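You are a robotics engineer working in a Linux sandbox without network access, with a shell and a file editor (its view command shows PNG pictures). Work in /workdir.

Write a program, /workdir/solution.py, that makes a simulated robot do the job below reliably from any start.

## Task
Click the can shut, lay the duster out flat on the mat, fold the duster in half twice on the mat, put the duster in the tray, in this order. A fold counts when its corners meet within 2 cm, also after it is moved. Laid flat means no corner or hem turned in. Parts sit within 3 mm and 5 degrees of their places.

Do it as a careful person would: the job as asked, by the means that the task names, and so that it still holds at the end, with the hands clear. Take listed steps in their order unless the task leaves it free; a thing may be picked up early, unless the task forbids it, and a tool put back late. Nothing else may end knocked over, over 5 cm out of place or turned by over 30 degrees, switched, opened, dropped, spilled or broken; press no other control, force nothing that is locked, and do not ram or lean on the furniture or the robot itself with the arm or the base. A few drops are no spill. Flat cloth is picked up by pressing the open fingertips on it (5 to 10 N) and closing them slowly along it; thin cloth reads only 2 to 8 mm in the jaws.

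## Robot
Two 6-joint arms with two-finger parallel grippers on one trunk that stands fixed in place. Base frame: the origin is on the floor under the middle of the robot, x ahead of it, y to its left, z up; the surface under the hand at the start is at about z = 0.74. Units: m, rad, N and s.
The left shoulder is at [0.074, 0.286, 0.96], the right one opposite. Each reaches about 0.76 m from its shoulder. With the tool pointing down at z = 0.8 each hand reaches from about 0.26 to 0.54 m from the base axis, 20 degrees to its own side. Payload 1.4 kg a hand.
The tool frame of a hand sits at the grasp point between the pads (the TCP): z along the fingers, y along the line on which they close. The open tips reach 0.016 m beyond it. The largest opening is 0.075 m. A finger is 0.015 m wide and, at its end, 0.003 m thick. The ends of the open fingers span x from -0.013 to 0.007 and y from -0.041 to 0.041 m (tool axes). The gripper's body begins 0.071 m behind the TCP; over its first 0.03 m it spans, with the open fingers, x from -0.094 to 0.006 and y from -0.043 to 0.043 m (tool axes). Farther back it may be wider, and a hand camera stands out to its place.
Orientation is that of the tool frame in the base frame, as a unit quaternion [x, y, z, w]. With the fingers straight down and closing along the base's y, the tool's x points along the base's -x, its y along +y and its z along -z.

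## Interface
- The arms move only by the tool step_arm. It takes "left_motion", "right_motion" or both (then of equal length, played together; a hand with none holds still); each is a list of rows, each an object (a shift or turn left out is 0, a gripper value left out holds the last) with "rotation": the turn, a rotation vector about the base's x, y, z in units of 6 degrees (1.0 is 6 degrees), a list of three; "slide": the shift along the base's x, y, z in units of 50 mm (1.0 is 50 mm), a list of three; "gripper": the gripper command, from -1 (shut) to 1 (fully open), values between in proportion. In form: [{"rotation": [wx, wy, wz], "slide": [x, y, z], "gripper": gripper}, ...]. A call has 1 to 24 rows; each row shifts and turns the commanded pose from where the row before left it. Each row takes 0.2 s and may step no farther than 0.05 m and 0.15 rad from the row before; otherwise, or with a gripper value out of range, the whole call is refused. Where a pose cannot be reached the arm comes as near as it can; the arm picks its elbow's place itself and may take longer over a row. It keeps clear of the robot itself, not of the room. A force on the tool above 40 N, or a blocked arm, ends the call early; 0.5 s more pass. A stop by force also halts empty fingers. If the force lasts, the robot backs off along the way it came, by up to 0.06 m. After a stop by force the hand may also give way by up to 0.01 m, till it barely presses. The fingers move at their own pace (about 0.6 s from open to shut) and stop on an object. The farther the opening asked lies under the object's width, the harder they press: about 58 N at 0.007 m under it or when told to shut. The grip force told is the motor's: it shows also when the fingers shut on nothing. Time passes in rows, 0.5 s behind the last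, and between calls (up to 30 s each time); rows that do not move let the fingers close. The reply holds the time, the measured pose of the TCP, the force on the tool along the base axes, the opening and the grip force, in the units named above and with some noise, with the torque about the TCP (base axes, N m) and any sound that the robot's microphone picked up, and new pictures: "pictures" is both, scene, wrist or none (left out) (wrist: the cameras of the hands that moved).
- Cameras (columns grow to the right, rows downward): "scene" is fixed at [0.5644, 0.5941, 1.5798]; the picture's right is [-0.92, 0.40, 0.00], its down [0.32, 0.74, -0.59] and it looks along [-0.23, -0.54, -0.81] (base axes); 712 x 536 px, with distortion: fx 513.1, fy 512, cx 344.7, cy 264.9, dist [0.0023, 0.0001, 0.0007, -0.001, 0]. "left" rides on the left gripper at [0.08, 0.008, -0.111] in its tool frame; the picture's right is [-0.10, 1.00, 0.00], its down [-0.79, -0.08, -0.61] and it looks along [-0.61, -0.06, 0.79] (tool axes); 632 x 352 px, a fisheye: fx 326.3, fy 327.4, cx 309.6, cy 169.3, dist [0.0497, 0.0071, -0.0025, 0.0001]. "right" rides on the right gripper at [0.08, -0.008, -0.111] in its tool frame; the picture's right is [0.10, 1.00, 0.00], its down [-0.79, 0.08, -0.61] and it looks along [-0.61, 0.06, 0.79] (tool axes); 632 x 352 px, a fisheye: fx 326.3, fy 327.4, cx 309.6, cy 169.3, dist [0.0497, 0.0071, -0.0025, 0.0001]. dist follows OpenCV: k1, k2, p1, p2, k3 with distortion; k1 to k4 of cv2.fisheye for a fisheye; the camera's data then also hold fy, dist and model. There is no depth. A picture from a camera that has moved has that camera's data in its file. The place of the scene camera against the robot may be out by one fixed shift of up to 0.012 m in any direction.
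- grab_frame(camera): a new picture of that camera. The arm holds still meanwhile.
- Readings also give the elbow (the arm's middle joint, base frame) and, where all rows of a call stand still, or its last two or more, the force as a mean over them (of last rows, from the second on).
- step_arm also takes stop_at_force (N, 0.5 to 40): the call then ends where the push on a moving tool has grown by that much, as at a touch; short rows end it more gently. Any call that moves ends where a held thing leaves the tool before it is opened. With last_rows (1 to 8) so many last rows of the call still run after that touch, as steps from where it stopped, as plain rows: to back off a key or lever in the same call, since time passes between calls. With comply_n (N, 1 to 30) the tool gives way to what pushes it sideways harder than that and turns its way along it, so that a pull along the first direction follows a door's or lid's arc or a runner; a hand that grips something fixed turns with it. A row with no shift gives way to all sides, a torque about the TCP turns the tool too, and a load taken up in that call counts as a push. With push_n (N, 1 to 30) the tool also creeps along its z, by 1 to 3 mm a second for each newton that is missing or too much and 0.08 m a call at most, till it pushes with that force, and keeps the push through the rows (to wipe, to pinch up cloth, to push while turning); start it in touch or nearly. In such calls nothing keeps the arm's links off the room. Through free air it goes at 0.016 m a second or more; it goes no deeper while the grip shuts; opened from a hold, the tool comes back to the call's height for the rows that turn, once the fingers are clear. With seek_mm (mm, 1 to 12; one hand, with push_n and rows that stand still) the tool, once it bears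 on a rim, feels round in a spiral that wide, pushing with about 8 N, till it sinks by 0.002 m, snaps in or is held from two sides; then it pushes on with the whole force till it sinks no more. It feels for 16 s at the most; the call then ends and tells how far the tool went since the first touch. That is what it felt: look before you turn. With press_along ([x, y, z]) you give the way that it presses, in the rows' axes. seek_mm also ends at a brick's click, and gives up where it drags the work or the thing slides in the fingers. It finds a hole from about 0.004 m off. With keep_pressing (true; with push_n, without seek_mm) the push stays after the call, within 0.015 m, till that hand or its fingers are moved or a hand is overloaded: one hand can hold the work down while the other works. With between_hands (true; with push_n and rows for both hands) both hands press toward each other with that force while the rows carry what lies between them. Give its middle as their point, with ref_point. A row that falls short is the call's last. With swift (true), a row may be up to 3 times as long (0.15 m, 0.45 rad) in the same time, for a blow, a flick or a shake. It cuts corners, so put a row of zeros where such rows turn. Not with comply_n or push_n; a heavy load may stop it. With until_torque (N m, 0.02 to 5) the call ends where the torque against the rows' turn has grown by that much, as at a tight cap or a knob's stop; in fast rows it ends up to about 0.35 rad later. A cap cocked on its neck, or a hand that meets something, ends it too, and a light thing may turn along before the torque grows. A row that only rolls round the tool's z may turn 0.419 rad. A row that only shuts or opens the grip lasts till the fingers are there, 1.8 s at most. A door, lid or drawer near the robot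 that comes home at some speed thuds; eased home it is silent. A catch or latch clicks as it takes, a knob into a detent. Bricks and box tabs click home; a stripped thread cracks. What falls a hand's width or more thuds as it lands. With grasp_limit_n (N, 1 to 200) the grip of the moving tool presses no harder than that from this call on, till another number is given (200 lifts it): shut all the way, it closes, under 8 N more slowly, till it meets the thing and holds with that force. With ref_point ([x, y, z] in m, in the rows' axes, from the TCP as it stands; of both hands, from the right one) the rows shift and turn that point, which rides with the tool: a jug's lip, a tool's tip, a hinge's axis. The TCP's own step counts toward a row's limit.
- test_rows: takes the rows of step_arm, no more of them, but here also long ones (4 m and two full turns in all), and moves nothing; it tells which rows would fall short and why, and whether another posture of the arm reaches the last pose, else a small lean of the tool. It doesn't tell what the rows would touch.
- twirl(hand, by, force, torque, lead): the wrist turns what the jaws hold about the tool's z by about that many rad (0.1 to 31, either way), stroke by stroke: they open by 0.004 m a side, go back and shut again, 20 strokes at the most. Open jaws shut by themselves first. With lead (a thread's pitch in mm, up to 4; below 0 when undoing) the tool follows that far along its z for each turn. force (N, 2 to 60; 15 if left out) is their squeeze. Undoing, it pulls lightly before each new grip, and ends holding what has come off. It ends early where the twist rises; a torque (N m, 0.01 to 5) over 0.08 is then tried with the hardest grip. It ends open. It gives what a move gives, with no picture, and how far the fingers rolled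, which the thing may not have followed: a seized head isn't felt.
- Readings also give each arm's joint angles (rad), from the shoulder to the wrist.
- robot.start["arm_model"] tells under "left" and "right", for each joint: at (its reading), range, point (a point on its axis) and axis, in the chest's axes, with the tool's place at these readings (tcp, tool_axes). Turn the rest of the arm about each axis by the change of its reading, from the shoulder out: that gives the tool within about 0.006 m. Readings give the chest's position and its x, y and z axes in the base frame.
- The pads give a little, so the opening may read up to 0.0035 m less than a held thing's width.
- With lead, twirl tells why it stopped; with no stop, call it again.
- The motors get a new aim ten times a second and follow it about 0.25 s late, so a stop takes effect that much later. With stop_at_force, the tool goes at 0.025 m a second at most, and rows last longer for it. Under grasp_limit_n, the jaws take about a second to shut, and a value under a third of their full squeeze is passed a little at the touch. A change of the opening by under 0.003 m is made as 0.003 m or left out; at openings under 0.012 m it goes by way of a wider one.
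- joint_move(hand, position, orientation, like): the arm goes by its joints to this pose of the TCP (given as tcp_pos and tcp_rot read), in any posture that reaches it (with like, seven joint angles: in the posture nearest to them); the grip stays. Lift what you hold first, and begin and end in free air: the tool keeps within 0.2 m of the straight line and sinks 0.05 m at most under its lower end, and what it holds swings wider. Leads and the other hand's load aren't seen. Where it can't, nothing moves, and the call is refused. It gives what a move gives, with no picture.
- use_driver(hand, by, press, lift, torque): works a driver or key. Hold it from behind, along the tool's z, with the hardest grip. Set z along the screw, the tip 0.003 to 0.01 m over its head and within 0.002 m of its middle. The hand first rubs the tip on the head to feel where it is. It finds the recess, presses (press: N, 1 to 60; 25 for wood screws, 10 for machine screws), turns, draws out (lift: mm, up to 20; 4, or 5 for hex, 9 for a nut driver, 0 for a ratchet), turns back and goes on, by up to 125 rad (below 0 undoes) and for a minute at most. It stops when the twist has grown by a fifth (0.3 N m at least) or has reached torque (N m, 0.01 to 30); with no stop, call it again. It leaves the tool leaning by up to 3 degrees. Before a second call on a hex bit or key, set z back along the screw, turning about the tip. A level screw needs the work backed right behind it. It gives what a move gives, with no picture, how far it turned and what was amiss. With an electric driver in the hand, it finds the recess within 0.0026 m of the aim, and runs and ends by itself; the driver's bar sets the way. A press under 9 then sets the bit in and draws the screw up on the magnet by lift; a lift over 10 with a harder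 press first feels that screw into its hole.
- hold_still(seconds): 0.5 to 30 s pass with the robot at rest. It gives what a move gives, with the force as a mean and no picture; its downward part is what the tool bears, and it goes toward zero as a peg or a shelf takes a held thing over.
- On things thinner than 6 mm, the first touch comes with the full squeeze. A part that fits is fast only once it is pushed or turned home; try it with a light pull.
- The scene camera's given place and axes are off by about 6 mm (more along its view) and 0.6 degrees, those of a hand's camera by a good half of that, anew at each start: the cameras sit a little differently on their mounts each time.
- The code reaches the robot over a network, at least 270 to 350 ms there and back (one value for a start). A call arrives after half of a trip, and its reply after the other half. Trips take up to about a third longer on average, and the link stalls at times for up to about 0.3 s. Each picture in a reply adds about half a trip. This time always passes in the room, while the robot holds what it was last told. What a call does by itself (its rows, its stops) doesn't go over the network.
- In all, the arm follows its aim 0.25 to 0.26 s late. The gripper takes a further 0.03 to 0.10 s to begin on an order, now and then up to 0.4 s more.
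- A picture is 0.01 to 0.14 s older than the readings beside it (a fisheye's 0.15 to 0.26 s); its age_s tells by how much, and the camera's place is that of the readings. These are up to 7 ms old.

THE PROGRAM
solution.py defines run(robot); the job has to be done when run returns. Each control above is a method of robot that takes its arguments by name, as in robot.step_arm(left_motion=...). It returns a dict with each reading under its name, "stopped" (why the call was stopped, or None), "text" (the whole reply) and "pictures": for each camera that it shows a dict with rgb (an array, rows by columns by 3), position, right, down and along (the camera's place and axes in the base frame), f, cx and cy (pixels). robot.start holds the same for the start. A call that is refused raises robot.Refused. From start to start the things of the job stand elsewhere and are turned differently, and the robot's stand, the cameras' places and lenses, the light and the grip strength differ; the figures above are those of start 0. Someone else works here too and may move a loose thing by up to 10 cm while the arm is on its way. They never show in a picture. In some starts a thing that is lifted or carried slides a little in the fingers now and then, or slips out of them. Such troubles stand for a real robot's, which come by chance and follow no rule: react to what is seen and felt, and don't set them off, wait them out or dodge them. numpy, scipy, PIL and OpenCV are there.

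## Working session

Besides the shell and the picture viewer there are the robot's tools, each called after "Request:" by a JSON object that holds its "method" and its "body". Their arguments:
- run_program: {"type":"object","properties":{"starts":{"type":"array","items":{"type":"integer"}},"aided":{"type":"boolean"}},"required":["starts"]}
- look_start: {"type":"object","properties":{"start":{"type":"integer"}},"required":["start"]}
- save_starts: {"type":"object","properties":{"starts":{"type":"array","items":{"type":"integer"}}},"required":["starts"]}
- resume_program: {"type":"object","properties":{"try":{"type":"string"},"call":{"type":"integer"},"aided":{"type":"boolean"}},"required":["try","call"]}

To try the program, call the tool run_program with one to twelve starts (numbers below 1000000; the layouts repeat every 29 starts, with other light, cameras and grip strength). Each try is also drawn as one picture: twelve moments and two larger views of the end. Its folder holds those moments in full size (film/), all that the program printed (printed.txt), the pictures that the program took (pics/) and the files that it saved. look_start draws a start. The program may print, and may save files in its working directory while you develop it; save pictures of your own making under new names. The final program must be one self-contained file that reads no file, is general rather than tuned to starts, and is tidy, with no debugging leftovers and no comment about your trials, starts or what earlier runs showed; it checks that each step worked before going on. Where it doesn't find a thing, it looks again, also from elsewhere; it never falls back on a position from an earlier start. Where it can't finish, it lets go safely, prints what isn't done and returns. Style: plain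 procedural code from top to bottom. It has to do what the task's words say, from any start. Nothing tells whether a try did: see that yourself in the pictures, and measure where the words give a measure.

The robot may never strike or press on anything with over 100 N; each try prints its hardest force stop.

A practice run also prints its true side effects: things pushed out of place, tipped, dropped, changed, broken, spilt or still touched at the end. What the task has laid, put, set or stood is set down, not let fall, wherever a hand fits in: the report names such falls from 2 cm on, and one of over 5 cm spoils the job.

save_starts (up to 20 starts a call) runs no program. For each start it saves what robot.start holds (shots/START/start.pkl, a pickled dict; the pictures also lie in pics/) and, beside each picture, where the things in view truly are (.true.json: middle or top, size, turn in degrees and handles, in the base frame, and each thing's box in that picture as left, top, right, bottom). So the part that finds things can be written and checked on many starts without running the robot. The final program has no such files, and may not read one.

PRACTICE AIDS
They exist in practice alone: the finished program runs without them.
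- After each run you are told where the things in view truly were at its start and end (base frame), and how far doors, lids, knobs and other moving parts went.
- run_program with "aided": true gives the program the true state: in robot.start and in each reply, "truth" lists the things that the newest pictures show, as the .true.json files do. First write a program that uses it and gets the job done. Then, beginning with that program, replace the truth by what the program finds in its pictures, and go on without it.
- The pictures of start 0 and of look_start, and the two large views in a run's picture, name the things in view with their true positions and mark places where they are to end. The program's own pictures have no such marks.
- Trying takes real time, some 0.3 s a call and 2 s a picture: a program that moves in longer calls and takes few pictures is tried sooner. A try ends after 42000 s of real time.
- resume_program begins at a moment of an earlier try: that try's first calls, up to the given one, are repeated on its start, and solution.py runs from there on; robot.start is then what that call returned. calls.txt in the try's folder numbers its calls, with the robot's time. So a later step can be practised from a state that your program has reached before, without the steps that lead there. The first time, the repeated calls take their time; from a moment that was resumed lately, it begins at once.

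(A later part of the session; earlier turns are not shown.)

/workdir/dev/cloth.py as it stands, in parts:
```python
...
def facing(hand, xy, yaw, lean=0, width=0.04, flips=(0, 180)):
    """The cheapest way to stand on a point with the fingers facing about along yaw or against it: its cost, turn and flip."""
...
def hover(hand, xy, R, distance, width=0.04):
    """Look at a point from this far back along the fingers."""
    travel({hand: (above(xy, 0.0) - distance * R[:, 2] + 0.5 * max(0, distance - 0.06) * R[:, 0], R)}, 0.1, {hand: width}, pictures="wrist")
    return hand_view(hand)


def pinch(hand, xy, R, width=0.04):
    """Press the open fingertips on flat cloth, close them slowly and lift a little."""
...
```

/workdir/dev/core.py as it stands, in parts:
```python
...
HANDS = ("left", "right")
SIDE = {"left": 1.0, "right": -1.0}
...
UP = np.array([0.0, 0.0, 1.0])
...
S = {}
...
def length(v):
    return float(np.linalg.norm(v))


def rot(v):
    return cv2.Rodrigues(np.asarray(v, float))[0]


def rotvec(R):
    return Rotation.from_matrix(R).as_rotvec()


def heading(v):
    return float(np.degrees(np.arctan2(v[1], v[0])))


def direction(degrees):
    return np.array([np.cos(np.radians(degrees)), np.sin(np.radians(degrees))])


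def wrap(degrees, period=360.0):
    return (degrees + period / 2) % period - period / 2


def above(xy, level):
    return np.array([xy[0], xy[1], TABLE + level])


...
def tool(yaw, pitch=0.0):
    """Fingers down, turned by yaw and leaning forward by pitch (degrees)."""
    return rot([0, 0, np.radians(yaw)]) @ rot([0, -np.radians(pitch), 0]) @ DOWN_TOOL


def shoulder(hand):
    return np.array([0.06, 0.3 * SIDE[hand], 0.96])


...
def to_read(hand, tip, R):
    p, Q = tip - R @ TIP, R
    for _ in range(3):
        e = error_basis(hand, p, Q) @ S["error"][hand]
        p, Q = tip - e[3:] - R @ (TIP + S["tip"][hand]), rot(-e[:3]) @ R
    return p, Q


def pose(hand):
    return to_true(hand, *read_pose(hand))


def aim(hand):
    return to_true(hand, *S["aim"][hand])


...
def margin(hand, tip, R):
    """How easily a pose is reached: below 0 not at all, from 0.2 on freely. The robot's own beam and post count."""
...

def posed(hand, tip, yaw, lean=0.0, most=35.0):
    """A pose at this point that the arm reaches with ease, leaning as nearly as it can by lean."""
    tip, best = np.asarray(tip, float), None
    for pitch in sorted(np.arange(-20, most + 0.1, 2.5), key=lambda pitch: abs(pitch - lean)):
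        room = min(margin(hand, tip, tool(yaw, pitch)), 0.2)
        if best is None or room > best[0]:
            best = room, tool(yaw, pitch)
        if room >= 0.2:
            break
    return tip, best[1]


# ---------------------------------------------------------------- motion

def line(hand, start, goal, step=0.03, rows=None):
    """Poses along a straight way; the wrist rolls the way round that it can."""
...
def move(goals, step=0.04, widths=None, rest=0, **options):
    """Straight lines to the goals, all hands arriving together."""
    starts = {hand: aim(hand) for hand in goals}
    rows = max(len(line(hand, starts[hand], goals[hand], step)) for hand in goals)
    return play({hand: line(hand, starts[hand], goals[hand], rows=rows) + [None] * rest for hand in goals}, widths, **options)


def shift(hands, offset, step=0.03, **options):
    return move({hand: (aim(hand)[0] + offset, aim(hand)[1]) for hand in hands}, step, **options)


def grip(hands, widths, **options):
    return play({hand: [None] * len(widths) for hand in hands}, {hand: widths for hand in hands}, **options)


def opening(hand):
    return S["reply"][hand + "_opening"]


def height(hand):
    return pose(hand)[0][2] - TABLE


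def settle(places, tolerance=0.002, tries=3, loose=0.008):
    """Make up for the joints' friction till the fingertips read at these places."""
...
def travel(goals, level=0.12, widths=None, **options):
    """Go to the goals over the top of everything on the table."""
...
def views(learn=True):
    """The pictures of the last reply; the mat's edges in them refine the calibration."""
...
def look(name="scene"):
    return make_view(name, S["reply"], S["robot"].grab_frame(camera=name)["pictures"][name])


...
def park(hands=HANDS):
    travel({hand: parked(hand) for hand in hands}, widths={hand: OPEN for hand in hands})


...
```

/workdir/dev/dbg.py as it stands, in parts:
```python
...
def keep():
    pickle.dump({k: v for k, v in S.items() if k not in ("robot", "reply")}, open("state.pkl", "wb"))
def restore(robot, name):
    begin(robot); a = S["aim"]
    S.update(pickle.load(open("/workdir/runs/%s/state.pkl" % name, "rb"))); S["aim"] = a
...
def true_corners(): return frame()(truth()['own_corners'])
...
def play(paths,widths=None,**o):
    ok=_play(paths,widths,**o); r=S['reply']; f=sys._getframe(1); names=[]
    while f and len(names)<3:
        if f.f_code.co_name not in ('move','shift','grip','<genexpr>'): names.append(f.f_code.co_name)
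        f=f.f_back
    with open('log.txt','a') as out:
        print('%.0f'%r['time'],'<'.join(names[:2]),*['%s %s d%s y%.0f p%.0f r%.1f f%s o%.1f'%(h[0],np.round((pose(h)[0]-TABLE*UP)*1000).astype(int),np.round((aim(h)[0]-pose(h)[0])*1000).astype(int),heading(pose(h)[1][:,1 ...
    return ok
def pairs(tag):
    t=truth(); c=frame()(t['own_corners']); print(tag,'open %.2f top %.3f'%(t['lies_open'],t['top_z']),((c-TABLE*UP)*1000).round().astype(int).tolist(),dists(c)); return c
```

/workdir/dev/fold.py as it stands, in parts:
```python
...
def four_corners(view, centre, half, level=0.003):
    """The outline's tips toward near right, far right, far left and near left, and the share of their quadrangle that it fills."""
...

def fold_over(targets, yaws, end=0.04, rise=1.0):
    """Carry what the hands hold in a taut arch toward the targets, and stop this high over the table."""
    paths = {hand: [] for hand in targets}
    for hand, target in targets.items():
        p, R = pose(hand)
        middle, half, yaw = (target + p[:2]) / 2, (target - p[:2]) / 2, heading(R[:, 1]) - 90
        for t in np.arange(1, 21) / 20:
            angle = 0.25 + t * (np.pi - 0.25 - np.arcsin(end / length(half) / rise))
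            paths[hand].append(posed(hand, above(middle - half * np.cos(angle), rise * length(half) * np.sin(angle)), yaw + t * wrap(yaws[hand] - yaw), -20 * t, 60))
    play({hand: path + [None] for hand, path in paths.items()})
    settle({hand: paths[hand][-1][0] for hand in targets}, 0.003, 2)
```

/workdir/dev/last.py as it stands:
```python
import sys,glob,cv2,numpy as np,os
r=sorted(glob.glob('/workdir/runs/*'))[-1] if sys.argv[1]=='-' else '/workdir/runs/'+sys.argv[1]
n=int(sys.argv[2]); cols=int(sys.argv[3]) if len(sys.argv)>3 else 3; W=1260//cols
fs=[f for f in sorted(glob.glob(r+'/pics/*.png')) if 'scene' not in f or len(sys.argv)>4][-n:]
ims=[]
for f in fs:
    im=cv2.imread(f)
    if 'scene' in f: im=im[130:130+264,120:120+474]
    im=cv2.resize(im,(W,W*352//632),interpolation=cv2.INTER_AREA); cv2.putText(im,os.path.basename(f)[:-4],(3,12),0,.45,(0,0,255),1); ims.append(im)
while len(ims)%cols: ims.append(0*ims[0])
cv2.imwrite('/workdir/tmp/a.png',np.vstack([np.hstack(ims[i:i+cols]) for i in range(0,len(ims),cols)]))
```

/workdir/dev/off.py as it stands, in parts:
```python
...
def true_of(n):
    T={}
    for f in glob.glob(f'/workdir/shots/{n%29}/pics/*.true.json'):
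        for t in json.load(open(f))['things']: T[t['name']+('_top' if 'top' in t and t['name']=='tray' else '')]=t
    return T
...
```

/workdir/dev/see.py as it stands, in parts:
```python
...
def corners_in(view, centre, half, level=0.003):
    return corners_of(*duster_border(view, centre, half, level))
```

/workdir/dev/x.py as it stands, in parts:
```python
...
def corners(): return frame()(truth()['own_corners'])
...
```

```bash
cd /workdir/dev; python3 - <<'E'
s=open('core.py').read()
old=s[s.index('def posed('):s.index('# ---------------------------------------------------------------- motion')]
new='''def easiest(hand, tip, turns):
    """The first of these turns that the arm reaches with ease, or else the best."""
    tip, best = np.asarray(tip, float), None
    for R in turns:
        room = min(margin(hand, tip, R), 0.2)
        if best is None or room > best[0]:
            best = room, R
        if room >= 0.2:
            break
    return tip, best[1]


def posed(hand, tip, yaw, lean=0.0, most=35.0):
    """A pose at this point with both fingertips level, leaning as nearly as it can by lean."""
    return easiest(hand, tip, (tool(yaw, pitch) for pitch in sorted(np.arange(-20, most + 0.1, 2.5), key=lambda pitch: abs(pitch - lean))))


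def reaching(hand, tip, yaw, lean=0.0):
    """A pose at this point that leans away from the shoulder as far as the arm needs."""
    outward = heading(tip - shoulder(hand))
    return easiest(hand, tip, (tool(outward, tilt) @ tool(outward).T @ tool(yaw, lean) for tilt in np.arange(0, 70, 2.5)))


'''
open('core.py','w').write(s.replace(old,new))
s=open('dbg.py').read()
s=s.replace("l.startswith(('left_','right_',","l.startswith(('left','right',")
open('dbg.py','w').write(s)
E
cat > e20.py <<'E'
def run(robot):
    restore(robot,'030_start5'); y=S['mat'][1]
    for w in (0.05,0.06):
        c=true_corners(); spot=(c[0,:2]+c[3,:2])/2+[0.068,-0.018]
        R=tool(-90); travel({'left':(above(spot,0.04),R)},0.04,{'left':w})
        pinch('left',spot,R,w); pairs('pinched')
        if opening('left')>0.003: break
        grip(['left'],[0.01,0.02,0.03,w]); shift(['left'],0.05*UP,0.02)
    else: return
    def go(p,level,yaw,**o): move({'left':reaching('left',above(p,level),yaw)},0.025,**o)
    go(spot+[0,-0.1],0.17,-70); robot.grab_frame(camera='left')
    x=0.33; yy=y-0.06
    go([x-0.03,yy],0.31,0,rest=3); pairs('hang')
    for along,level in ((-0.05,0.26),(0.04,0.19),(0.215,0.09)):
        go([x+along,yy],level,0)
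    pairs('half')
    for along,level in ((0.15,0.08),(0.06,0.04)):
        go([x+along,yy],level,0)
    grip(['left'],[0,0],pictures='wrist'); c=pairs('back')
    t=(c[1,:2]+c[2,:2])/2+[0.018,0.068]
    go(t,0.014,0,rest=1); settle({'left':above(t,0.012)},0.003,2); robot.grab_frame(camera='left'); pairs('over')
    grip(['left'],[0.02,0.03,0.04]); shift(['left'],0.08*UP,0.01,rest=1,pictures='wrist'); park(); c=pairs('done'); keep()
E
./mk.sh core.py things.py can.py tray.py see.py cloth.py fold.py dbg.py e20.py
```

```text
dups ['play']
```

Request:
{"method": "resume_program", "body": {"try": "030_start5", "call": 114, "aided": true}}

```text
start 5: the program ran to its end; ended at 286 s after 24 calls; force stops 0; side effects: none; picture: runs/032_start5/film.png
truly, at the start (base frame, m): wax can middle [0.385, -0.018, 0.759], turned 49.0 degrees; wax can lid middle [0.328, -0.136, 0.746], turned 102.0 degrees; duster middle [0.566, -0.032, 0.761], its own corners [[0.52, 0.029, 0.741], [0.477, -0.042, 0.762], [0.624, -0.02, 0.742], [0.635, 0.037, 0.754]], 22% lying open; mat top [0.46, 0.205, 0.74], turned -90.0 degrees; tray top [0.529, 0.399, 0.744], turned -69.0 degrees; crayon middle [0.371, -0.261, 0.748], turned -20.0 degrees; tray middle [0.529, 0.399, 0.755], turned -69.0 degrees
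truly, at the end (base frame, m): wax can middle [0.385, -0.018, 0.759], turned 49.0 degrees; wax can lid middle [0.328, -0.136, 0.746], turned 102.0 degrees; duster middle [0.41, 0.207, 0.743], its own corners [[0.34, 0.35, 0.751], [0.328, 0.074, 0.743], [0.33, 0.067, 0.742], [0.356, 0.357, 0.741]], 50% lying open; mat top [0.46, 0.205, 0.74], turned -90.0 degrees; tray top [0.503, 0.522, 0.744], turned -90.0 degrees; tray middle [0.503, 0.522, 0.755], turned -90.0 degrees; crayon middle [0.371, -0.261, 0.748], turned -20.0 degrees; blue shorts middle [0.475, -0.525, 0.766], its own corners (two of the hem, then the upper outer ends) [[0.503, -0.448, 0.741], [0.511, -0.625, 0.741], [0.47, -0.514, 0.761], [0.5, -0.505, 0.768]], the middle of its top edge [0.515, -0.454, 0.765], 21% lying open
 pinch left yaw -90 lean -0 z 1.2 o 2.2
pinched open 0.47 top 0.758 [[365, 356, 11], [332, 72, 3], [333, 64, 2], [365, 357, 1]] [29, 1, 29, 1, 29, 29]
 pinch left yaw -90 lean -0 z 1.0 o 2.7
pinched open 0.47 top 0.757 [[371, 359, 11], [330, 75, 3], [332, 67, 2], [376, 359, 1]] [29, 1, 30, 1, 29, 29]
```

```bash
cd /workdir/dev; python3 last.py - 9 3 s; cut -c1-200 ../runs/032_start5/log.txt | tail -16
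```

```text
244 lower<pinch l [425 337  11] d[ -6  -3 -14] y-89 p1 r1.3 f[0 1 1] o49.7  
246 settle<lower l [425 337   8] d[ -6  -3 -14] y-89 p1 r1.3 f[0 0 1] o49.7  
247 pinch<run l [425 336   2] d[-6 -3 -9] y-89 p0 r1.3 f[-1  1  6] o49.7  
250 shut<pinch l [424 338   1] d[-5 -4 -9] y-89 p0 r1.2 f[-2  0  8] o2.2  
251 pinch<run l [417 336   5] d[ 1 -3 15] y-89 p1 r-0.2 f[ 2  0 -1] o2.2  
254 run<<module> l [416 336   5] d[ 2 -2 15] y-89 p1 r-0.4 f[ 2  0 -2] o50.2  
255 run<<module> l [417 336  53] d[ 2 -3 17] y-89 p1 r0.0 f[ 0 -1 -2] o50.2  
258 travel<run l [423 337  36] d[5 0 4] y-89 p1 r0.0 f[-2 -1  0] o60.2  
259 lower<pinch l [427 337  27] d[0 0 1] y-89 p1 r0.6 f[-1  0  1] o60.2  
260 lower<pinch l [432 336  13] d[-4  0 -1] y-89 p1 r1.2 f[ 0 -1  1] o60.2  
262 settle<lower l [428 337   8] d[-5  0 -1] y-89 p1 r1.3 f[0 0 1] o60.2  
264 pinch<run l [429 337   2] d[-6  0 -9] y-89 p1 r1.3 f[-2  0  7] o60.2  
276 shut<pinch l [425 339   1] d[-2 -1 -9] y-89 p0 r0.6 f[-2  0  8] o2.7  
277 pinch<run l [423 338   3] d[ 0 -1 17] y-89 p0 r0.3 f[1 0 0] o2.7  
284 run<<module> l [422 337   3] d[ 1  0 17] y-89 p1 r0.0 f[1 0 0] o60.2  
286 run<<module> l [422 338  52] d[ 1 -1 18] y-89 p1 r0.0 f[ 0 -1 -2] o60.2  
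```

View /workdir/tmp/a.png

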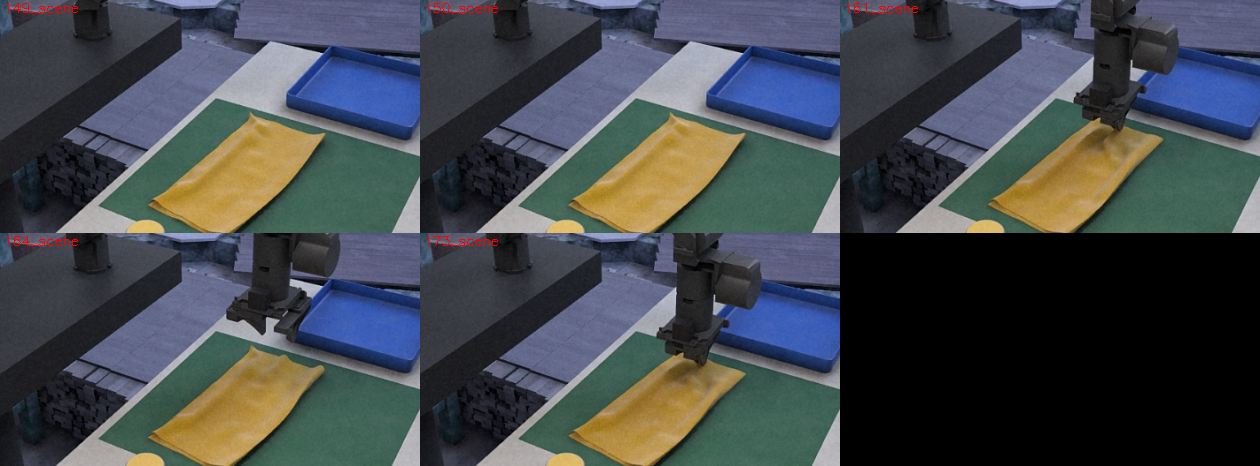

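```bash
cd /workdir/dev; sed -i "s/if opening('left')>0.003: break/if opening('left')>0.0005: break/" e20.py; ./mk.sh core.py things.py can.py tray.py see.py cloth.py fold.py dbg.py e20.py
```

```text
dups ['play']
```

Request:
{"method": "resume_program", "body": {"try": "030_start5", "call": 114, "aided": true}}

```text
start 5: the program ran to its end; ended at 284 s after 32 calls; force stops 0; side effects: none; picture: runs/033_start5/film.png
truly, at the start (base frame, m): wax can middle [0.385, -0.018, 0.759], turned 49.0 degrees; wax can lid middle [0.328, -0.136, 0.746], turned 102.0 degrees; duster middle [0.566, -0.032, 0.761], its own corners [[0.52, 0.029, 0.741], [0.477, -0.042, 0.762], [0.624, -0.02, 0.742], [0.635, 0.037, 0.754]], 22% lying open; mat top [0.46, 0.205, 0.74], turned -90.0 degrees; tray top [0.529, 0.399, 0.744], turned -69.0 degrees; crayon middle [0.371, -0.261, 0.748], turned -20.0 degrees; tray middle [0.529, 0.399, 0.755], turned -69.0 degrees
truly, at the end (base frame, m): wax can middle [0.385, -0.018, 0.759], turned 49.0 degrees; wax can lid middle [0.328, -0.136, 0.746], turned 102.0 degrees; duster middle [0.385, 0.202, 0.755], its own corners [[0.368, 0.184, 0.751], [0.294, 0.228, 0.75], [0.322, 0.139, 0.744], [0.329, 0.234, 0.746]], 21% lying open; mat top [0.46, 0.205, 0.74], turned -90.0 degrees; tray top [0.503, 0.522, 0.744], turned -90.0 degrees; crayon middle [0.371, -0.261, 0.748], turned -20.0 degrees; blue shorts middle [0.475, -0.525, 0.766], its own corners (two of the hem, then the upper outer ends) [[0.503, -0.448, 0.741], [0.511, -0.625, 0.741], [0.47, -0.514, 0.761], [0.5, -0.505, 0.768]], the middle of its top edge [0.515, -0.454, 0.765], 21% lying open; tray middle [0.503, 0.522, 0.755], turned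 -90.0 degrees
 pinch left yaw -90 lean -0 z 1.4 o 2.2
pinched open 0.47 top 0.758 [[365, 356, 11], [331, 72, 2], [333, 65, 2], [366, 357, 1]] [29, 1, 29, 1, 29, 29]
hang open 0.11 top 1.060 [[282, 132, 256], [305, 135, 53], [337, 105, 1], [301, 115, 105]] [20, 7, 11, 15, 26, 6]
half open 0.26 top 0.844 [[502, 135, 54], [347, 175, 11], [342, 111, 4], [384, 158, 26]] [17, 6, 7, 12, 17, 4]
back open 0.21 top 0.785 [[422, 139, 21], [323, 183, 12], [340, 111, 4], [358, 167, 21]] [11, 7, 6, 7, 9, 4]
over open 0.21 top 0.800 [[369, 187, 10], [296, 229, 11], [325, 138, 3], [331, 233, 7]] [8, 10, 10, 6, 7, 4]
done open 0.21 top 0.788 [[371, 183, 11], [297, 227, 10], [325, 138, 4], [332, 233, 6]] [9, 9, 10, 6, 6, 4]
```

```bash
cd /workdir/dev; python3 last.py - 9 3 s; cut -c1-200 ../runs/033_start5/log.txt | tail -14
```

```text
255 go<run l [426 236 150] d[-1  0 20] y-71 p1 r-0.1 f[-1  0 -2] o2.2  
259 go<run l [305 143 304] d[-5  1  6] y-2 p18 r-11.2 f[ 2 -1  1] o2.2  
261 go<run l [282 145 257] d[-2 -1  3] y-0 p10 r-6.2 f[0 1 1] o2.2  
263 go<run l [366 144 182] d[4 0 8] y1 p1 r-0.0 f[-4  2 -2] o2.2  
266 go<run l [539 146  86] d[ 6 -1  4] y1 p14 r-4.1 f[-5  0 -1] o2.2  
268 go<run l [484 144  78] d[-4  0  2] y0 p2 r-0.2 f[-6  2  0] o2.2  
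269 go<run l [382 148  27] d[ 8 -4 13] y0 p-2 r1.0 f[ 4 -1 -1] o2.2  
270 run<<module> l [387 146  27] d[ 3 -2 13] y0 p-0 r0.6 f[3 0 0] o2.2  
273 go<run l [348 212   6] d[2 3 8] y1 p0 r0.3 f[ 2 -2  0] o2.2  
274 settle<run l [349 215   7] d[ 3  3 13] y1 p0 r0.3 f[ 2 -1 -1] o2.2  
275 settle<run l [350 216  10] d[ 2  2 14] y1 p1 r0.1 f[ 1  0 -1] o2.2  
278 run<<module> l [348 218  11] d[ 4  0 14] y1 p0 r0.4 f[ 2 -1  1] o40.2  
281 run<<module> l [348 219  87] d[ 5 -1 17] y1 p-0 r0.4 f[ 0 -1 -1] o40.2  
284 travel<park l [216 411 215] d[ 4 -1 15] y21 p0 r0.8 f[-1  0 -2] o75.1 r [ 217 -411  231] d[ 3  1 -1] y-20 p-1 r-0.1 f[-2  0 -1] o74.8  
```

View /workdir/tmp/a.png

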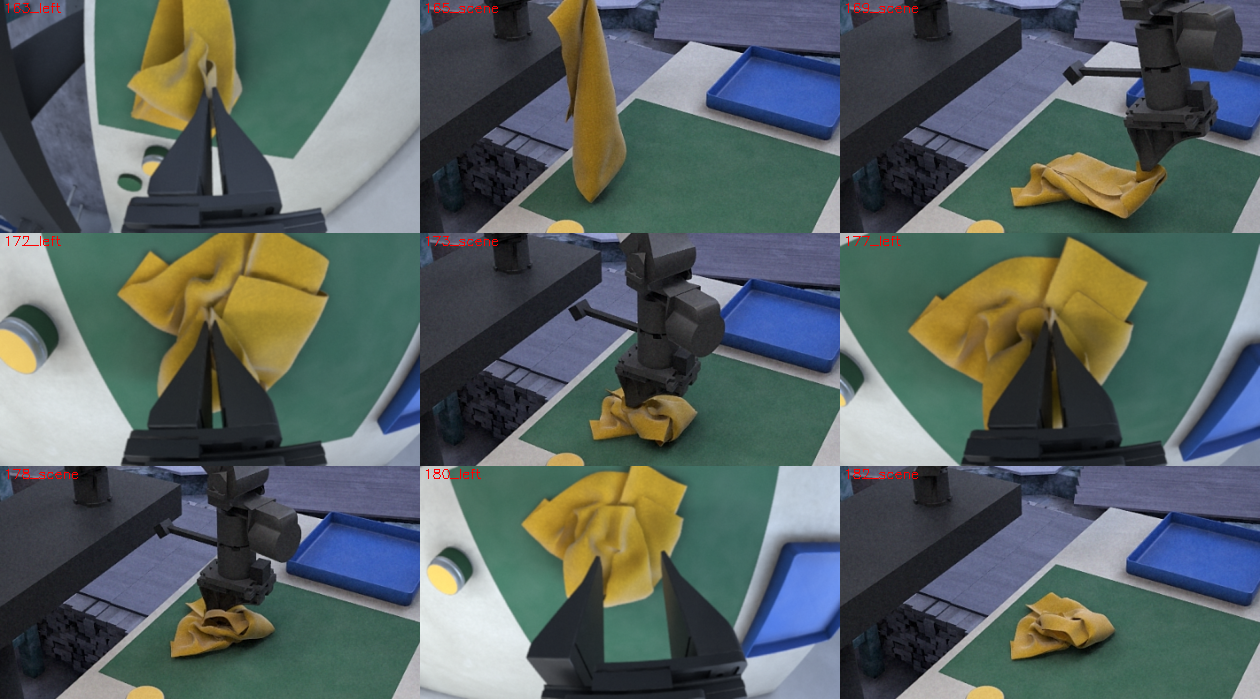

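```bash
cd /workdir/dev; cat > e21.py <<'E'
def probe(seq):
    cur=dict(S['aim']); m={}
    for h in HANDS:
        rows=m[h+'_motion']=[]
        for g in seq:
            p,R=to_read(h,*g[h]); rows.append({'slide':((p-cur[h][0])/0.05).tolist(),'rotation':(rotvec(R@cur[h][1].T)/np.radians(6)).tolist()}); cur[h]=p,R
    return S['robot'].test_rows(**m)['text']
def run(robot):
    restore(robot,'030_start5')
    c=np.array([0.32,0.08]); first=True
    for face,yl,yr,rl,rr,pl in ((0,0,0,0,0,0),(0,45,45,0,0,0),(0,45,0,0,0,0),(0,45,0,0,30,0),(0,45,0,0,15,20),(0,20,20,15,15,0),(0,30,30,20,20,20),(45,0,0,0,0,0),(45,45,0,0,30,0),(45,20,20,15,15,0),(90,0,0,0,0,0),(90,45,0,0,30,0),(90,0,0,15,15,0)):
        def at(span,z):
            n=direction(face+90); f=np.r_[direction(face),0]
            return {'left':(above(c+n*span/2,z),rot(-f*np.radians(rl))@tool(face-yl,pl)),'right':(above(c-n*span/2,z),rot(f*np.radians(rr))@tool(face+yr,0))}
        spans=np.arange(0.24,0.05,-0.01)
        t=probe([at(0.3,0.1)]+[at(s,0.02) for s in spans])
        print((face,yl,yr,rl,rr,pl),t[:700] if first else t[:260]); first=False
E
./mk.sh core.py things.py can.py tray.py see.py cloth.py fold.py dbg.py e21.py
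```

```text
dups ['play']
```

Request:
{"method": "resume_program", "body": {"try": "030_start5", "call": 114, "aided": true}}

```text
start 5: the program ran to its end; ended at 238 s after 13 calls; force stops 0; side effects: none; picture: runs/034_start5/film.png
truly, at the start (base frame, m): wax can middle [0.385, -0.018, 0.759], turned 49.0 degrees; wax can lid middle [0.328, -0.136, 0.746], turned 102.0 degrees; duster middle [0.566, -0.032, 0.761], its own corners [[0.52, 0.029, 0.741], [0.477, -0.042, 0.762], [0.624, -0.02, 0.742], [0.635, 0.037, 0.754]], 22% lying open; mat top [0.46, 0.205, 0.74], turned -90.0 degrees; tray top [0.529, 0.399, 0.744], turned -69.0 degrees; crayon middle [0.371, -0.261, 0.748], turned -20.0 degrees; tray middle [0.529, 0.399, 0.755], turned -69.0 degrees
truly, at the end (base frame, m): wax can middle [0.385, -0.018, 0.759], turned 49.0 degrees; wax can lid middle [0.328, -0.136, 0.746], turned 102.0 degrees; duster middle [0.412, 0.205, 0.743], its own corners [[0.35, 0.353, 0.752], [0.329, 0.072, 0.742], [0.331, 0.064, 0.742], [0.356, 0.357, 0.741]], 50% lying open; mat top [0.46, 0.205, 0.74], turned -90.0 degrees; tray top [0.503, 0.522, 0.744], turned -90.0 degrees; crayon middle [0.371, -0.261, 0.748], turned -20.0 degrees; blue shorts middle [0.475, -0.525, 0.766], its own corners (two of the hem, then the upper outer ends) [[0.503, -0.448, 0.741], [0.511, -0.625, 0.741], [0.47, -0.514, 0.761], [0.5, -0.505, 0.768]], the middle of its top edge [0.515, -0.454, 0.765], 21% lying open; tray middle [0.503, 0.522, 0.755], turned -90.0 degrees
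(0, 0, 0, 0, 0, 0) every row is in reach
(0, 45, 45, 0, 0, 0) left hand would fall short: row 5 (row 5: the arm would meet the other arm; short by 0.004 m and 0.0 rad; another posture of the arm reaches the last pose)
(0, 45, 0, 0, 0, 0) every row is in reach
(0, 45, 0, 0, 30, 0) every row is in reach
(0, 45, 0, 0, 15, 20) every row is in reach
(0, 20, 20, 15, 15, 0) left hand would fall short: row 18 (row 18: the arm would meet the other arm; short by 0.004 m and 0.0 rad; another posture of the arm reaches the last pose)
(0, 30, 30, 20, 20, 20) every row is in reach
(45, 0, 0, 0, 0, 0) every row is in reach
(45, 45, 0, 0, 30, 0) right hand would fall short: row 1 (row 1: joint 4 at its end (1 is at the shoulder); short by 0.024 m and 0.07 rad; another posture of the arm reaches the last pose)
(45, 20, 20, 15, 15, 0) left hand would fall short: row 19 (row 19: the arm would meet the other arm; short by 0.004 m and 0.0 rad; another posture of the arm reaches the last pose)
(90, 0, 0, 0, 0, 0) left hand would fall short: row 1, 2, 3, 4, 5, 6, 7, 8, 9, 10, 11, 12, 13, 14, 15, 16, 17, 18, 19, 20 (row 1: joint 6 at its end (1 is at the shoulder); short by 0.067 m and 0.227 rad; no clear posture reaches the last pose from here; it does with the tool tur
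(90, 45, 0, 0, 30, 0) left hand would fall short: row 1, 2, 3, 4, 5, 6, 7, 8, 9, 10, 11, 12, 13, 14, 15, 16, 17, 18, 19, 20 (row 1: the arm would meet the robot's body; short by 0.039 m and 0.052 rad; another posture of the arm reaches the last pose)
right hand would fall short: ro
(90, 0, 0, 15, 15, 0) left hand would fall short: row 1, 2, 3, 4, 5, 6, 7, 8, 9, 10, 11, 12, 13, 14, 15, 16, 17, 18, 19, 20 (row 1: joint 6 at its end (1 is at the shoulder); short by 0.08 m and 0.279 rad; no clear posture reaches the last pose from here; it does with the tool turn
```

```bash
cd /workdir/dev; python3 - <<'E'
s=open('e21.py').read()
s=s[:s.index('        spans=')]+'''        t=probe([at(0.3,0.05),at(0.3,0.02),at(0.04,0.02)])
        import re
        print((face,yl,yr,rl,rr,pl),re.findall(r'(left|right) hand would fall short: row ([\\d, ]*)\\(row \\d+: ([^;]*); short by ([\\d.]+)',t))
'''
s=s.replace("(45,0,0,0,0,0),(45,45,0,0,30,0),(45,20,20,15,15,0),(90,0,0,0,0,0),(90,45,0,0,30,0),(90,0,0,15,15,0)","(0,0,0,15,15,0),(0,45,-30,0,20,0),(0,45,0,0,20,0),(30,0,0,0,0,0),(30,45,0,0,20,0),(30,20,20,15,15,0)")
open('e21.py','w').write(s)
E
./mk.sh core.py things.py can.py tray.py see.py cloth.py fold.py dbg.py e21.py
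```

```text
dups ['play']
```

Request:
{"method": "resume_program", "body": {"try": "030_start5", "call": 114, "aided": true}}

```text
start 5: the program ran to its end; ended at 238 s after 13 calls; force stops 0; side effects: none; picture: runs/035_start5/film.png
truly, at the start (base frame, m): wax can middle [0.385, -0.018, 0.759], turned 49.0 degrees; wax can lid middle [0.328, -0.136, 0.746], turned 102.0 degrees; duster middle [0.566, -0.032, 0.761], its own corners [[0.52, 0.029, 0.741], [0.477, -0.042, 0.762], [0.624, -0.02, 0.742], [0.635, 0.037, 0.754]], 22% lying open; mat top [0.46, 0.205, 0.74], turned -90.0 degrees; tray top [0.529, 0.399, 0.744], turned -69.0 degrees; crayon middle [0.371, -0.261, 0.748], turned -20.0 degrees; tray middle [0.529, 0.399, 0.755], turned -69.0 degrees
truly, at the end (base frame, m): wax can middle [0.385, -0.018, 0.759], turned 49.0 degrees; wax can lid middle [0.328, -0.136, 0.746], turned 102.0 degrees; duster middle [0.412, 0.205, 0.743], its own corners [[0.35, 0.353, 0.752], [0.329, 0.072, 0.742], [0.331, 0.064, 0.742], [0.356, 0.357, 0.741]], 50% lying open; mat top [0.46, 0.205, 0.74], turned -90.0 degrees; tray top [0.503, 0.522, 0.744], turned -90.0 degrees; crayon middle [0.371, -0.261, 0.748], turned -20.0 degrees; blue shorts middle [0.475, -0.525, 0.766], its own corners (two of the hem, then the upper outer ends) [[0.503, -0.448, 0.741], [0.511, -0.625, 0.741], [0.47, -0.514, 0.761], [0.5, -0.505, 0.768]], the middle of its top edge [0.515, -0.454, 0.765], 21% lying open; tray middle [0.503, 0.522, 0.755], turned -90.0 degrees
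(0, 0, 0, 0, 0, 0) []
(0, 45, 45, 0, 0, 0) [('left', '3 ', 'the arm would meet the other arm', '0.079'), ('right', '3 ', 'the arm would meet the other arm', '0.077')]
(0, 45, 0, 0, 0, 0) [('left', '3 ', 'the arm would meet the other arm', '0.067'), ('right', '3 ', 'the arm would meet the other arm', '0.067')]
(0, 45, 0, 0, 30, 0) [('left', '3 ', 'the arm would meet the other arm', '0.031'), ('right', '3 ', 'the arm would meet the other arm', '0.022')]
(0, 45, 0, 0, 15, 20) []
(0, 20, 20, 15, 15, 0) [('left', '3 ', 'the arm would meet the other arm', '0.024'), ('right', '3 ', 'the arm would meet the other arm', '0.021')]
(0, 30, 30, 20, 20, 20) []
(0, 0, 0, 15, 15, 0) []
(0, 45, -30, 0, 20, 0) [('left', '3 ', 'the arm would meet the other arm', '0.023'), ('right', '3 ', 'the arm would meet the other arm', '0.023')]
(0, 45, 0, 0, 20, 0) [('left', '3 ', 'the arm would meet the other arm', '0.034'), ('right', '3 ', 'the arm would meet the other arm', '0.034')]
(30, 0, 0, 0, 0, 0) [('left', '3 ', 'the arm would meet the other arm', '0.05'), ('right', '3 ', 'the arm would meet the other arm', '0.034')]
(30, 45, 0, 0, 20, 0) [('left', '3 ', 'the arm would meet the other arm', '0.038'), ('right', '3 ', 'the arm would meet the other arm', '0.032')]
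(30, 20, 20, 15, 15, 0) [('left', '3 ', 'the arm would meet the other arm', '0.02'), ('right', '3 ', 'the arm would meet the other arm', '0.011')]
```

```bash
cd /workdir/dev; python3 - <<'E'
exec(open('off.py').read())
for n in range(29):
    T=true_of(n); m=np.array(T['mat']['top'][:2])
    g=lambda k,f='centre': (np.array(T[k][f][:2]) if k in T else np.array([np.nan]*2))
    print(n,m,'can x %.2f dy %.3f'%(g('wax can')[0],(g('wax can')-m)[1]),'tray',g('tray'),(g('tray')-m),T['tray']['yaw'],'heap',g('duster'))
E
```

```text
0 [0.41  0.055] can x 0.32 dy -0.211 tray [0.426 0.296] [0.016 0.241] -91.0 heap [ 0.478 -0.141]
1 [0.41  0.055] can x 0.30 dy -0.190 tray [0.461 0.342] [0.051 0.287] -100.0 heap [ 0.491 -0.223]
2 [0.46  0.055] can x 0.38 dy -0.245 tray [0.484 0.249] [0.024 0.194] -122.0 heap [ 0.562 -0.27 ]
3 [0.46  0.005] can x 0.36 dy -0.192 tray [0.404 0.27 ] [-0.056  0.265] -84.0 heap [ 0.559 -0.236]
4 [0.46  0.105] can x 0.34 dy -0.243 tray [0.498 0.383] [0.038 0.278] -80.0 heap [ 0.542 -0.19 ]
5 [0.46  0.205] can x 0.39 dy -0.223 tray [0.529 0.399] [0.069 0.194] -69.0 heap [ 0.566 -0.032]
6 [0.41  0.155] can x 0.29 dy -0.254 tray [0.474 0.404] [0.064 0.249] -83.0 heap [ 0.506 -0.135]
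7 [0.36  0.205] can x 0.27 dy -0.228 tray [0.446 0.475] [0.086 0.27 ] -106.0 heap [0.476 0.008]
8 [0.41  0.155] can x 0.25 dy -0.247 tray [0.421 0.405] [0.011 0.25 ] -70.0 heap [ 0.476 -0.07 ]
9 [0.41  0.155] can x 0.28 dy -0.232 tray [0.449 0.41 ] [0.039 0.255] -73.0 heap [ 0.526 -0.128]
10 [0.41  0.055] can x 0.34 dy -0.190 tray [0.367 0.28 ] [-0.043  0.225] -93.0 heap [ 0.487 -0.166]
11 [0.46  0.105] can x 0.39 dy -0.255 tray [0.502 0.306] [0.042 0.201] -107.0 heap [ 0.513 -0.088]
12 [0.46  0.005] can x 0.39 dy -0.362 tray [0.453 0.266] [-0.007  0.261] -116.0 heap [ 0.512 -0.221]
13 [0.41  0.055] can x 0.35 dy -0.203 tray [0.463 0.308] [0.053 0.253] -73.0 heap [ 0.471 -0.238]
14 [0.46  0.105] can x 0.29 dy -0.219 tray [0.396 0.301] [-0.064  0.196] -91.0 heap [ 0.557 -0.148]
15 [0.41  0.105] can x 0.21 dy -0.208 tray [0.363 0.381] [-0.047  0.276] -71.0 heap [ 0.517 -0.18 ]
16 [0.46  0.055] can x 0.38 dy -0.188 tray [0.555 0.282] [0.095 0.227] -115.0 heap [ 0.525 -0.232]
17 [0.46  0.105] can x 0.31 dy -0.378 tray [0.554 0.325] [0.094 0.22 ] -73.0 heap [ 0.521 -0.217]
18 [0.46  0.105] can x 0.32 dy -0.195 tray [0.508 0.289] [0.048 0.184] -100.0 heap [ 0.534 -0.19 ]
19 [0.41  0.005] can x 0.32 dy -0.246 tray [0.494 0.267] [0.084 0.262] -84.0 heap [ 0.474 -0.296]
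20 [0.46  0.205] can x 0.35 dy -0.265 tray [0.506 0.413] [0.046 0.208] -95.0 heap [ 0.555 -0.017]
21 [0.41  0.155] can x 0.38 dy -0.381 tray [0.441 0.404] [0.031 0.249] -129.0 heap [ 0.544 -0.151]
22 [0.46  0.105] can x 0.41 dy -0.193 tray [0.492 0.333] [0.032 0.228] -110.0 heap [ 0.525 -0.137]
23 [0.46  0.105] can x 0.31 dy -0.288 tray [0.512 0.312] [0.052 0.207] -67.0 heap [ 0.497 -0.127]
24 [0.46  0.205] can x 0.32 dy -0.226 tray [0.419 0.401] [-0.041  0.196] -95.0 heap [ 0.539 -0.009]
25 [0.46  0.105] can x 0.40 dy -0.225 tray [0.425 0.307] [-0.035  0.202] -79.0 heap [ 0.549 -0.21 ]
26 [0.46  0.205] can x 0.32 dy -0.238 tray [0.44  0.409] [-0.02   0.204] -108.0 heap [ 0.557 -0.016]
27 [0.41  0.055] can x 0.29 dy -0.199 tray [0.403 0.322] [-0.007  0.267] -104.0 heap [ 0.507 -0.128]
28 [0.36  0.005] can x 0.28 dy -0.201 tray [0.429 0.245] [0.069 0.24 ] -64.0 heap [ 0.441 -0.258]
```

```bash
cd /workdir/dev; python3 - <<'E'
s=open('core.py').read()
old=s[s.index('def reaching('):s.index('# ---------------------------------------------------------------- motion')]
new='''def reaching(hand, tip, R):
    """A pose at this point, turned like R but leaning away from the shoulder as far as the arm needs."""
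    outward = heading(tip - shoulder(hand))
    return easiest(hand, tip, (tool(outward, tilt) @ tool(outward).T @ R for tilt in np.arange(0, 70, 2.5)))


'''
open('core.py','w').write(s.replace(old,new))
s=open('fold.py').read()
s=s[:s.index('def fold_over')]+'''def abreast(centre, level, span, face=0.0):
    """Poses of both hands side by side, turned toward each other; close together they lean apart."""
    toe, spread = np.interp(span, (0.12, 0.2), (20, 40)), np.interp(span, (0.12, 0.2), (15, 0))
    return {hand: reaching(hand, above(centre + side * span / 2 * direction(face + 90), level),
                           rot(-side * np.radians(spread) * np.r_[direction(face), 0]) @ tool(face - side * toe))
            for hand, side in SIDE.items()}


def sweep(start, span, stops, **options):
    """Carry both hands through these stops, each a way ahead of the start and a height."""
    paths, last = {hand: [] for hand in HANDS}, {hand: aim(hand) for hand in HANDS}
    for ahead, level in stops:
        goals = abreast(start + [ahead, 0], level, span)
        rows = max(len(line(hand, last[hand], goals[hand], 0.025)) for hand in HANDS)
        for hand in HANDS:
            paths[hand] += line(hand, last[hand], goals[hand], rows=rows)
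        last = goals
    play({hand: path + [None] * 2 for hand, path in paths.items()}, **options)


def lay_folded(start, span, bites):
    """Lay the hanging duster's lower half on the mat, then bring the held corners back onto its corners."""
    sweep(start, span, [(-0.05, 0.31)]); pairs('hang')
    sweep(start, span, [(-0.05, 0.26), (0.04, 0.19), (0.215, 0.09)]); pairs('half')
    sweep(start, span, [(0.15, 0.08), (0.06, 0.04)], pictures="wrist"); pairs('back')
    spots = {}
    for hand, view in views().items():
        guess = start + [0.02, SIDE[hand] * (span / 2 + 0.015)]
        tips = [c for c in corners_in(view, guess, 0.09) if abs(wrap(c["inward"] + 45 * SIDE[hand])) < 35]
        print(hand, [(c["tip"], round(c["angle"]), round(c["blunt"] * 1000)) for c in tips])
        if not tips:
            return False
        corner = min(tips, key=lambda c: c["tip"][0])
        spots[hand] = corner["tip"] + bites[hand] * direction(-45 * SIDE[hand])
    across = spots["left"] - spots["right"]
    goals = abreast((spots["left"] + spots["right"]) / 2, 0.012, span, heading(across) - 90)
    move(goals, 0.015, rest=1)
    settle({hand: p for hand, (p, R) in goals.items()}, 0.003, 2); grip(HANDS, [0], pictures="wrist"); pairs('over')
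    grip(HANDS, [0.02, 0.03, 0.03])
    shift(HANDS, 0.07 * UP, 0.01, rest=1, pictures="wrist")
    return True


def fold_again(four):
    a, b = four[0], four[1]
    R = facing("left", a["tip"], 45, flips=(0,))[1]
    near = corners_in(hover("left", a["tip"], R, 0.07, 0.055), a["tip"], 0.1)
    a = min(near, key=lambda c: length(c["tip"] - a["tip"]))
    pinch("left", a["tip"] + 0.016 * direction(45), R, 0.055); pairs('A')
    move({"left": (above(pose("left")[0], 0.03), rot([0, -np.radians(30), 0]) @ R)}, rest=2, pictures="wrist"); pairs('A up')
    R = posed("right", above(b["tip"], 0), 100)[1]
    near = corners_in(hover("right", b["tip"], R, 0.07, 0.05), b["tip"], 0.1)
    b = min(near, key=lambda c: length(c["tip"] - b["tip"]))
    pinch("right", b["tip"] + [-0.008, 0.014], R, 0.05); pairs('B')
    middle, span = (pose("left")[0] + pose("right")[0])[:2] / 2, length((pose("left")[0] - pose("right")[0])[:2])
    print("span", span)
    span = min(span, 0.12)
    move(abreast(middle + [0, 0.06], 0.15, span, 65), 0.025)
    move(abreast(middle + [-0.03, 0.1], 0.31, span, 45), 0.025)
    lay_folded(np.array([0.33, S["mat"][1] - 0.06]), span, {"left": 0.016, "right": 0.016})
'''
open('fold.py','w').write(s)
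E
cat > e20.py <<'E'
def run(robot):
    restore(robot,'030_start5')
    four,fill=four_corners(look(),S['mat'][:2],0.26)
    print([(c['tip'],round(c['angle']),round(c['blunt']*1000)) for c in four],fill)
    fold_again(four); park(); pairs('done'); keep()
E
./mk.sh core.py things.py can.py tray.py see.py cloth.py fold.py dbg.py e20.py
```

```text
dups ['play']
```

Request:
{"method": "resume_program", "body": {"try": "030_start5", "call": 114, "aided": true}}

```text
start 5: the program ran to its end; ended at 291 s after 30 calls; force stops 0; side effects: none; picture: runs/036_start5/film.png
truly, at the start (base frame, m): wax can middle [0.385, -0.018, 0.759], turned 49.0 degrees; wax can lid middle [0.328, -0.136, 0.746], turned 102.0 degrees; duster middle [0.566, -0.032, 0.761], its own corners [[0.52, 0.029, 0.741], [0.477, -0.042, 0.762], [0.624, -0.02, 0.742], [0.635, 0.037, 0.754]], 22% lying open; mat top [0.46, 0.205, 0.74], turned -90.0 degrees; tray top [0.529, 0.399, 0.744], turned -69.0 degrees; crayon middle [0.371, -0.261, 0.748], turned -20.0 degrees; tray middle [0.529, 0.399, 0.755], turned -69.0 degrees
truly, at the end (base frame, m): wax can middle [0.306, -0.043, 0.759], turned 45.0 degrees; wax can lid middle [0.328, -0.136, 0.746], turned 102.0 degrees; duster middle [0.427, 0.176, 0.749], its own corners [[0.336, 0.27, 0.741], [0.421, 0.22, 0.748], [0.419, 0.217, 0.759], [0.324, 0.24, 0.745]], 31% lying open; mat top [0.46, 0.205, 0.74], turned -90.0 degrees; tray top [0.503, 0.522, 0.744], turned -90.0 degrees; crayon middle [0.371, -0.261, 0.748], turned -20.0 degrees; blue shorts middle [0.475, -0.525, 0.766], its own corners (two of the hem, then the upper outer ends) [[0.503, -0.448, 0.741], [0.511, -0.625, 0.741], [0.47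, -0.514, 0.761], [0.5, -0.505, 0.768]], the middle of its top edge [0.515, -0.454, 0.765], 21% lying open; tray middle [0.503, 0.522, 0.755], turned -90.0 degrees
[(array([0.335, 0.062]), 87, 3), (array([0.465, 0.048]), 92, 2), (array([0.491, 0.355]), 76, 1), (array([0.36 , 0.353]), 91, 1)] 1.0270973862708115
 pinch left yaw 45 lean -0 z 1.8 o 3.0
A open 0.44 top 0.767 [[345, 339, 10], [337, 69, 13], [338, 68, 19], [350, 341, 1]] [27, 1, 27, 1, 27, 27]
A up open 0.45 top 0.785 [[350, 346, 10], [329, 79, 19], [326, 78, 24], [356, 348, 1]] [27, 1, 27, 1, 27, 27]
B open 0.44 top 0.778 [[349, 346, 10], [317, 93, 12], [315, 91, 17], [355, 348, 1]] [26, 1, 26, 1, 26, 26]
span 0.10403108528461102
hang open 0.11 top 1.024 [[288, 238, 43], [272, 177, 260], [269, 179, 265], [290, 212, 23]] [23, 1, 25, 3, 23, 24]
half open 0.33 top 0.807 [[372, 242, 1], [534, 172, 48], [532, 174, 54], [372, 218, 6]] [18, 1, 17, 2, 18, 17]
back open 0.30 top 0.780 [[337, 231, 1], [416, 175, 12], [414, 177, 17], [334, 204, 6]] [10, 1, 9, 3, 10, 9]
right [(array([0.318, 0.131]), 138, 0)]
left []
done open 0.31 top 0.780 [[337, 268, 1], [422, 218, 8], [420, 215, 19], [325, 238, 5]] [10, 1, 10, 3, 10, 10]
```

```bash
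cd /workdir/dev; python3 last.py - 18 3 s; cut -c1-200 ../runs/036_start5/log.txt | tail -18
```

```text
245 pinch<fold_again l [346  74   2] d[-3  0 -9] y46 p1 r-0.7 f[-2  1  7] o54.5  
249 shut<pinch l [355  66   2] d[-12   9  -9] y46 p1 r-3.4 f[-2  0  9] o3.2  
250 pinch<fold_again l [343  76   4] d[ 0 -1 16] y46 p1 r0.1 f[ 2 -1 -1] o3.0  
253 fold_again<run l [338  84  14] d[ 5 -8 16] y42 p21 r-18.3 f[ 2 -2 -1] o3.0  
259 travel<hover r [475  17  79] d[ -5   3 -15] y-260 p20 r-0.7 f[-2 -1  1] o49.7  
262 lower<pinch r [428  54  29] d[-7  5 -1] y-260 p20 r-0.3 f[ 1 -2  2] o49.7  
263 settle<lower r [425  57  25] d[-9  7  0] y-260 p20 r-0.4 f[ 3 -2  3] o49.7  
264 settle<lower r [423  58  25] d[-11   9   2] y-261 p20 r-0.4 f[ 4 -4  2] o49.7  
265 lower<pinch r [423  60  23] d[-11   7 -13] y-260 p20 r-0.5 f[ 4 -3  3] o49.7  
266 settle<lower r [423  60  23] d[-12   6 -28] y-260 p20 r-0.5 f[ 4 -3  4] o49.7  
267 settle<lower r [423  60  23] d[-13   6 -43] y-260 p20 r-0.5 f[ 3 -2  3] o49.7  
268 settle<lower r [423  60  23] d[-15   5 -58] y-260 p20 r-0.7 f[ 3 -4  3] o49.7  
271 fold_again<run l [333 136  89] d[-5 25 61] y45 p13 r-16.1 f[ 0  0 -2] o3.0 r [423  96  97] d[-1 22 53] y-266 p24 r-2.4 f[ 0  0 -1] o49.7  
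273 fold_again<run l [317 187 248] d[-9 29 62] y24 p17 r-21.2 f[ 0 -1 -2] o3.0 r [383 122 266] d[-1 20 44] y78 p42 r2.2 f[4 2 2] o49.7  
276 sweep<lay_folded l [286 170 255] d[-6 26 55] y-25 p28 r-16.7 f[2 0 1] o3.2 r [280  75 267] d[ 0 17 43] y30 p13 r24.1 f[4 3 2] o49.7  
281 sweep<lay_folded l [545 168  41] d[ 0 28 49] y-23 p21 r-14.6 f[-4  0  0] o3.2 r [534  73  61] d[11 19 29] y36 p31 r22.3 f[-6 -4  2] o49.7  
284 sweep<lay_folded l [423 168   3] d[-33  28  37] y-21 p17 r-15.8 f[ 3  4 10] o3.2 r [391  80  15] d[-1 12 25] y26 p4 r19.4 f[-1 -1  1] o49.7  
290 travel<park l [224 378 170] d[-4 32 60] y21 p6 r-2.8 f[ 0  0 -1] o74.8 r [ 214 -423  194] d[ 6 13 36] y-17 p-3 r4.9 f[-2  1 -2] o74.8  
```

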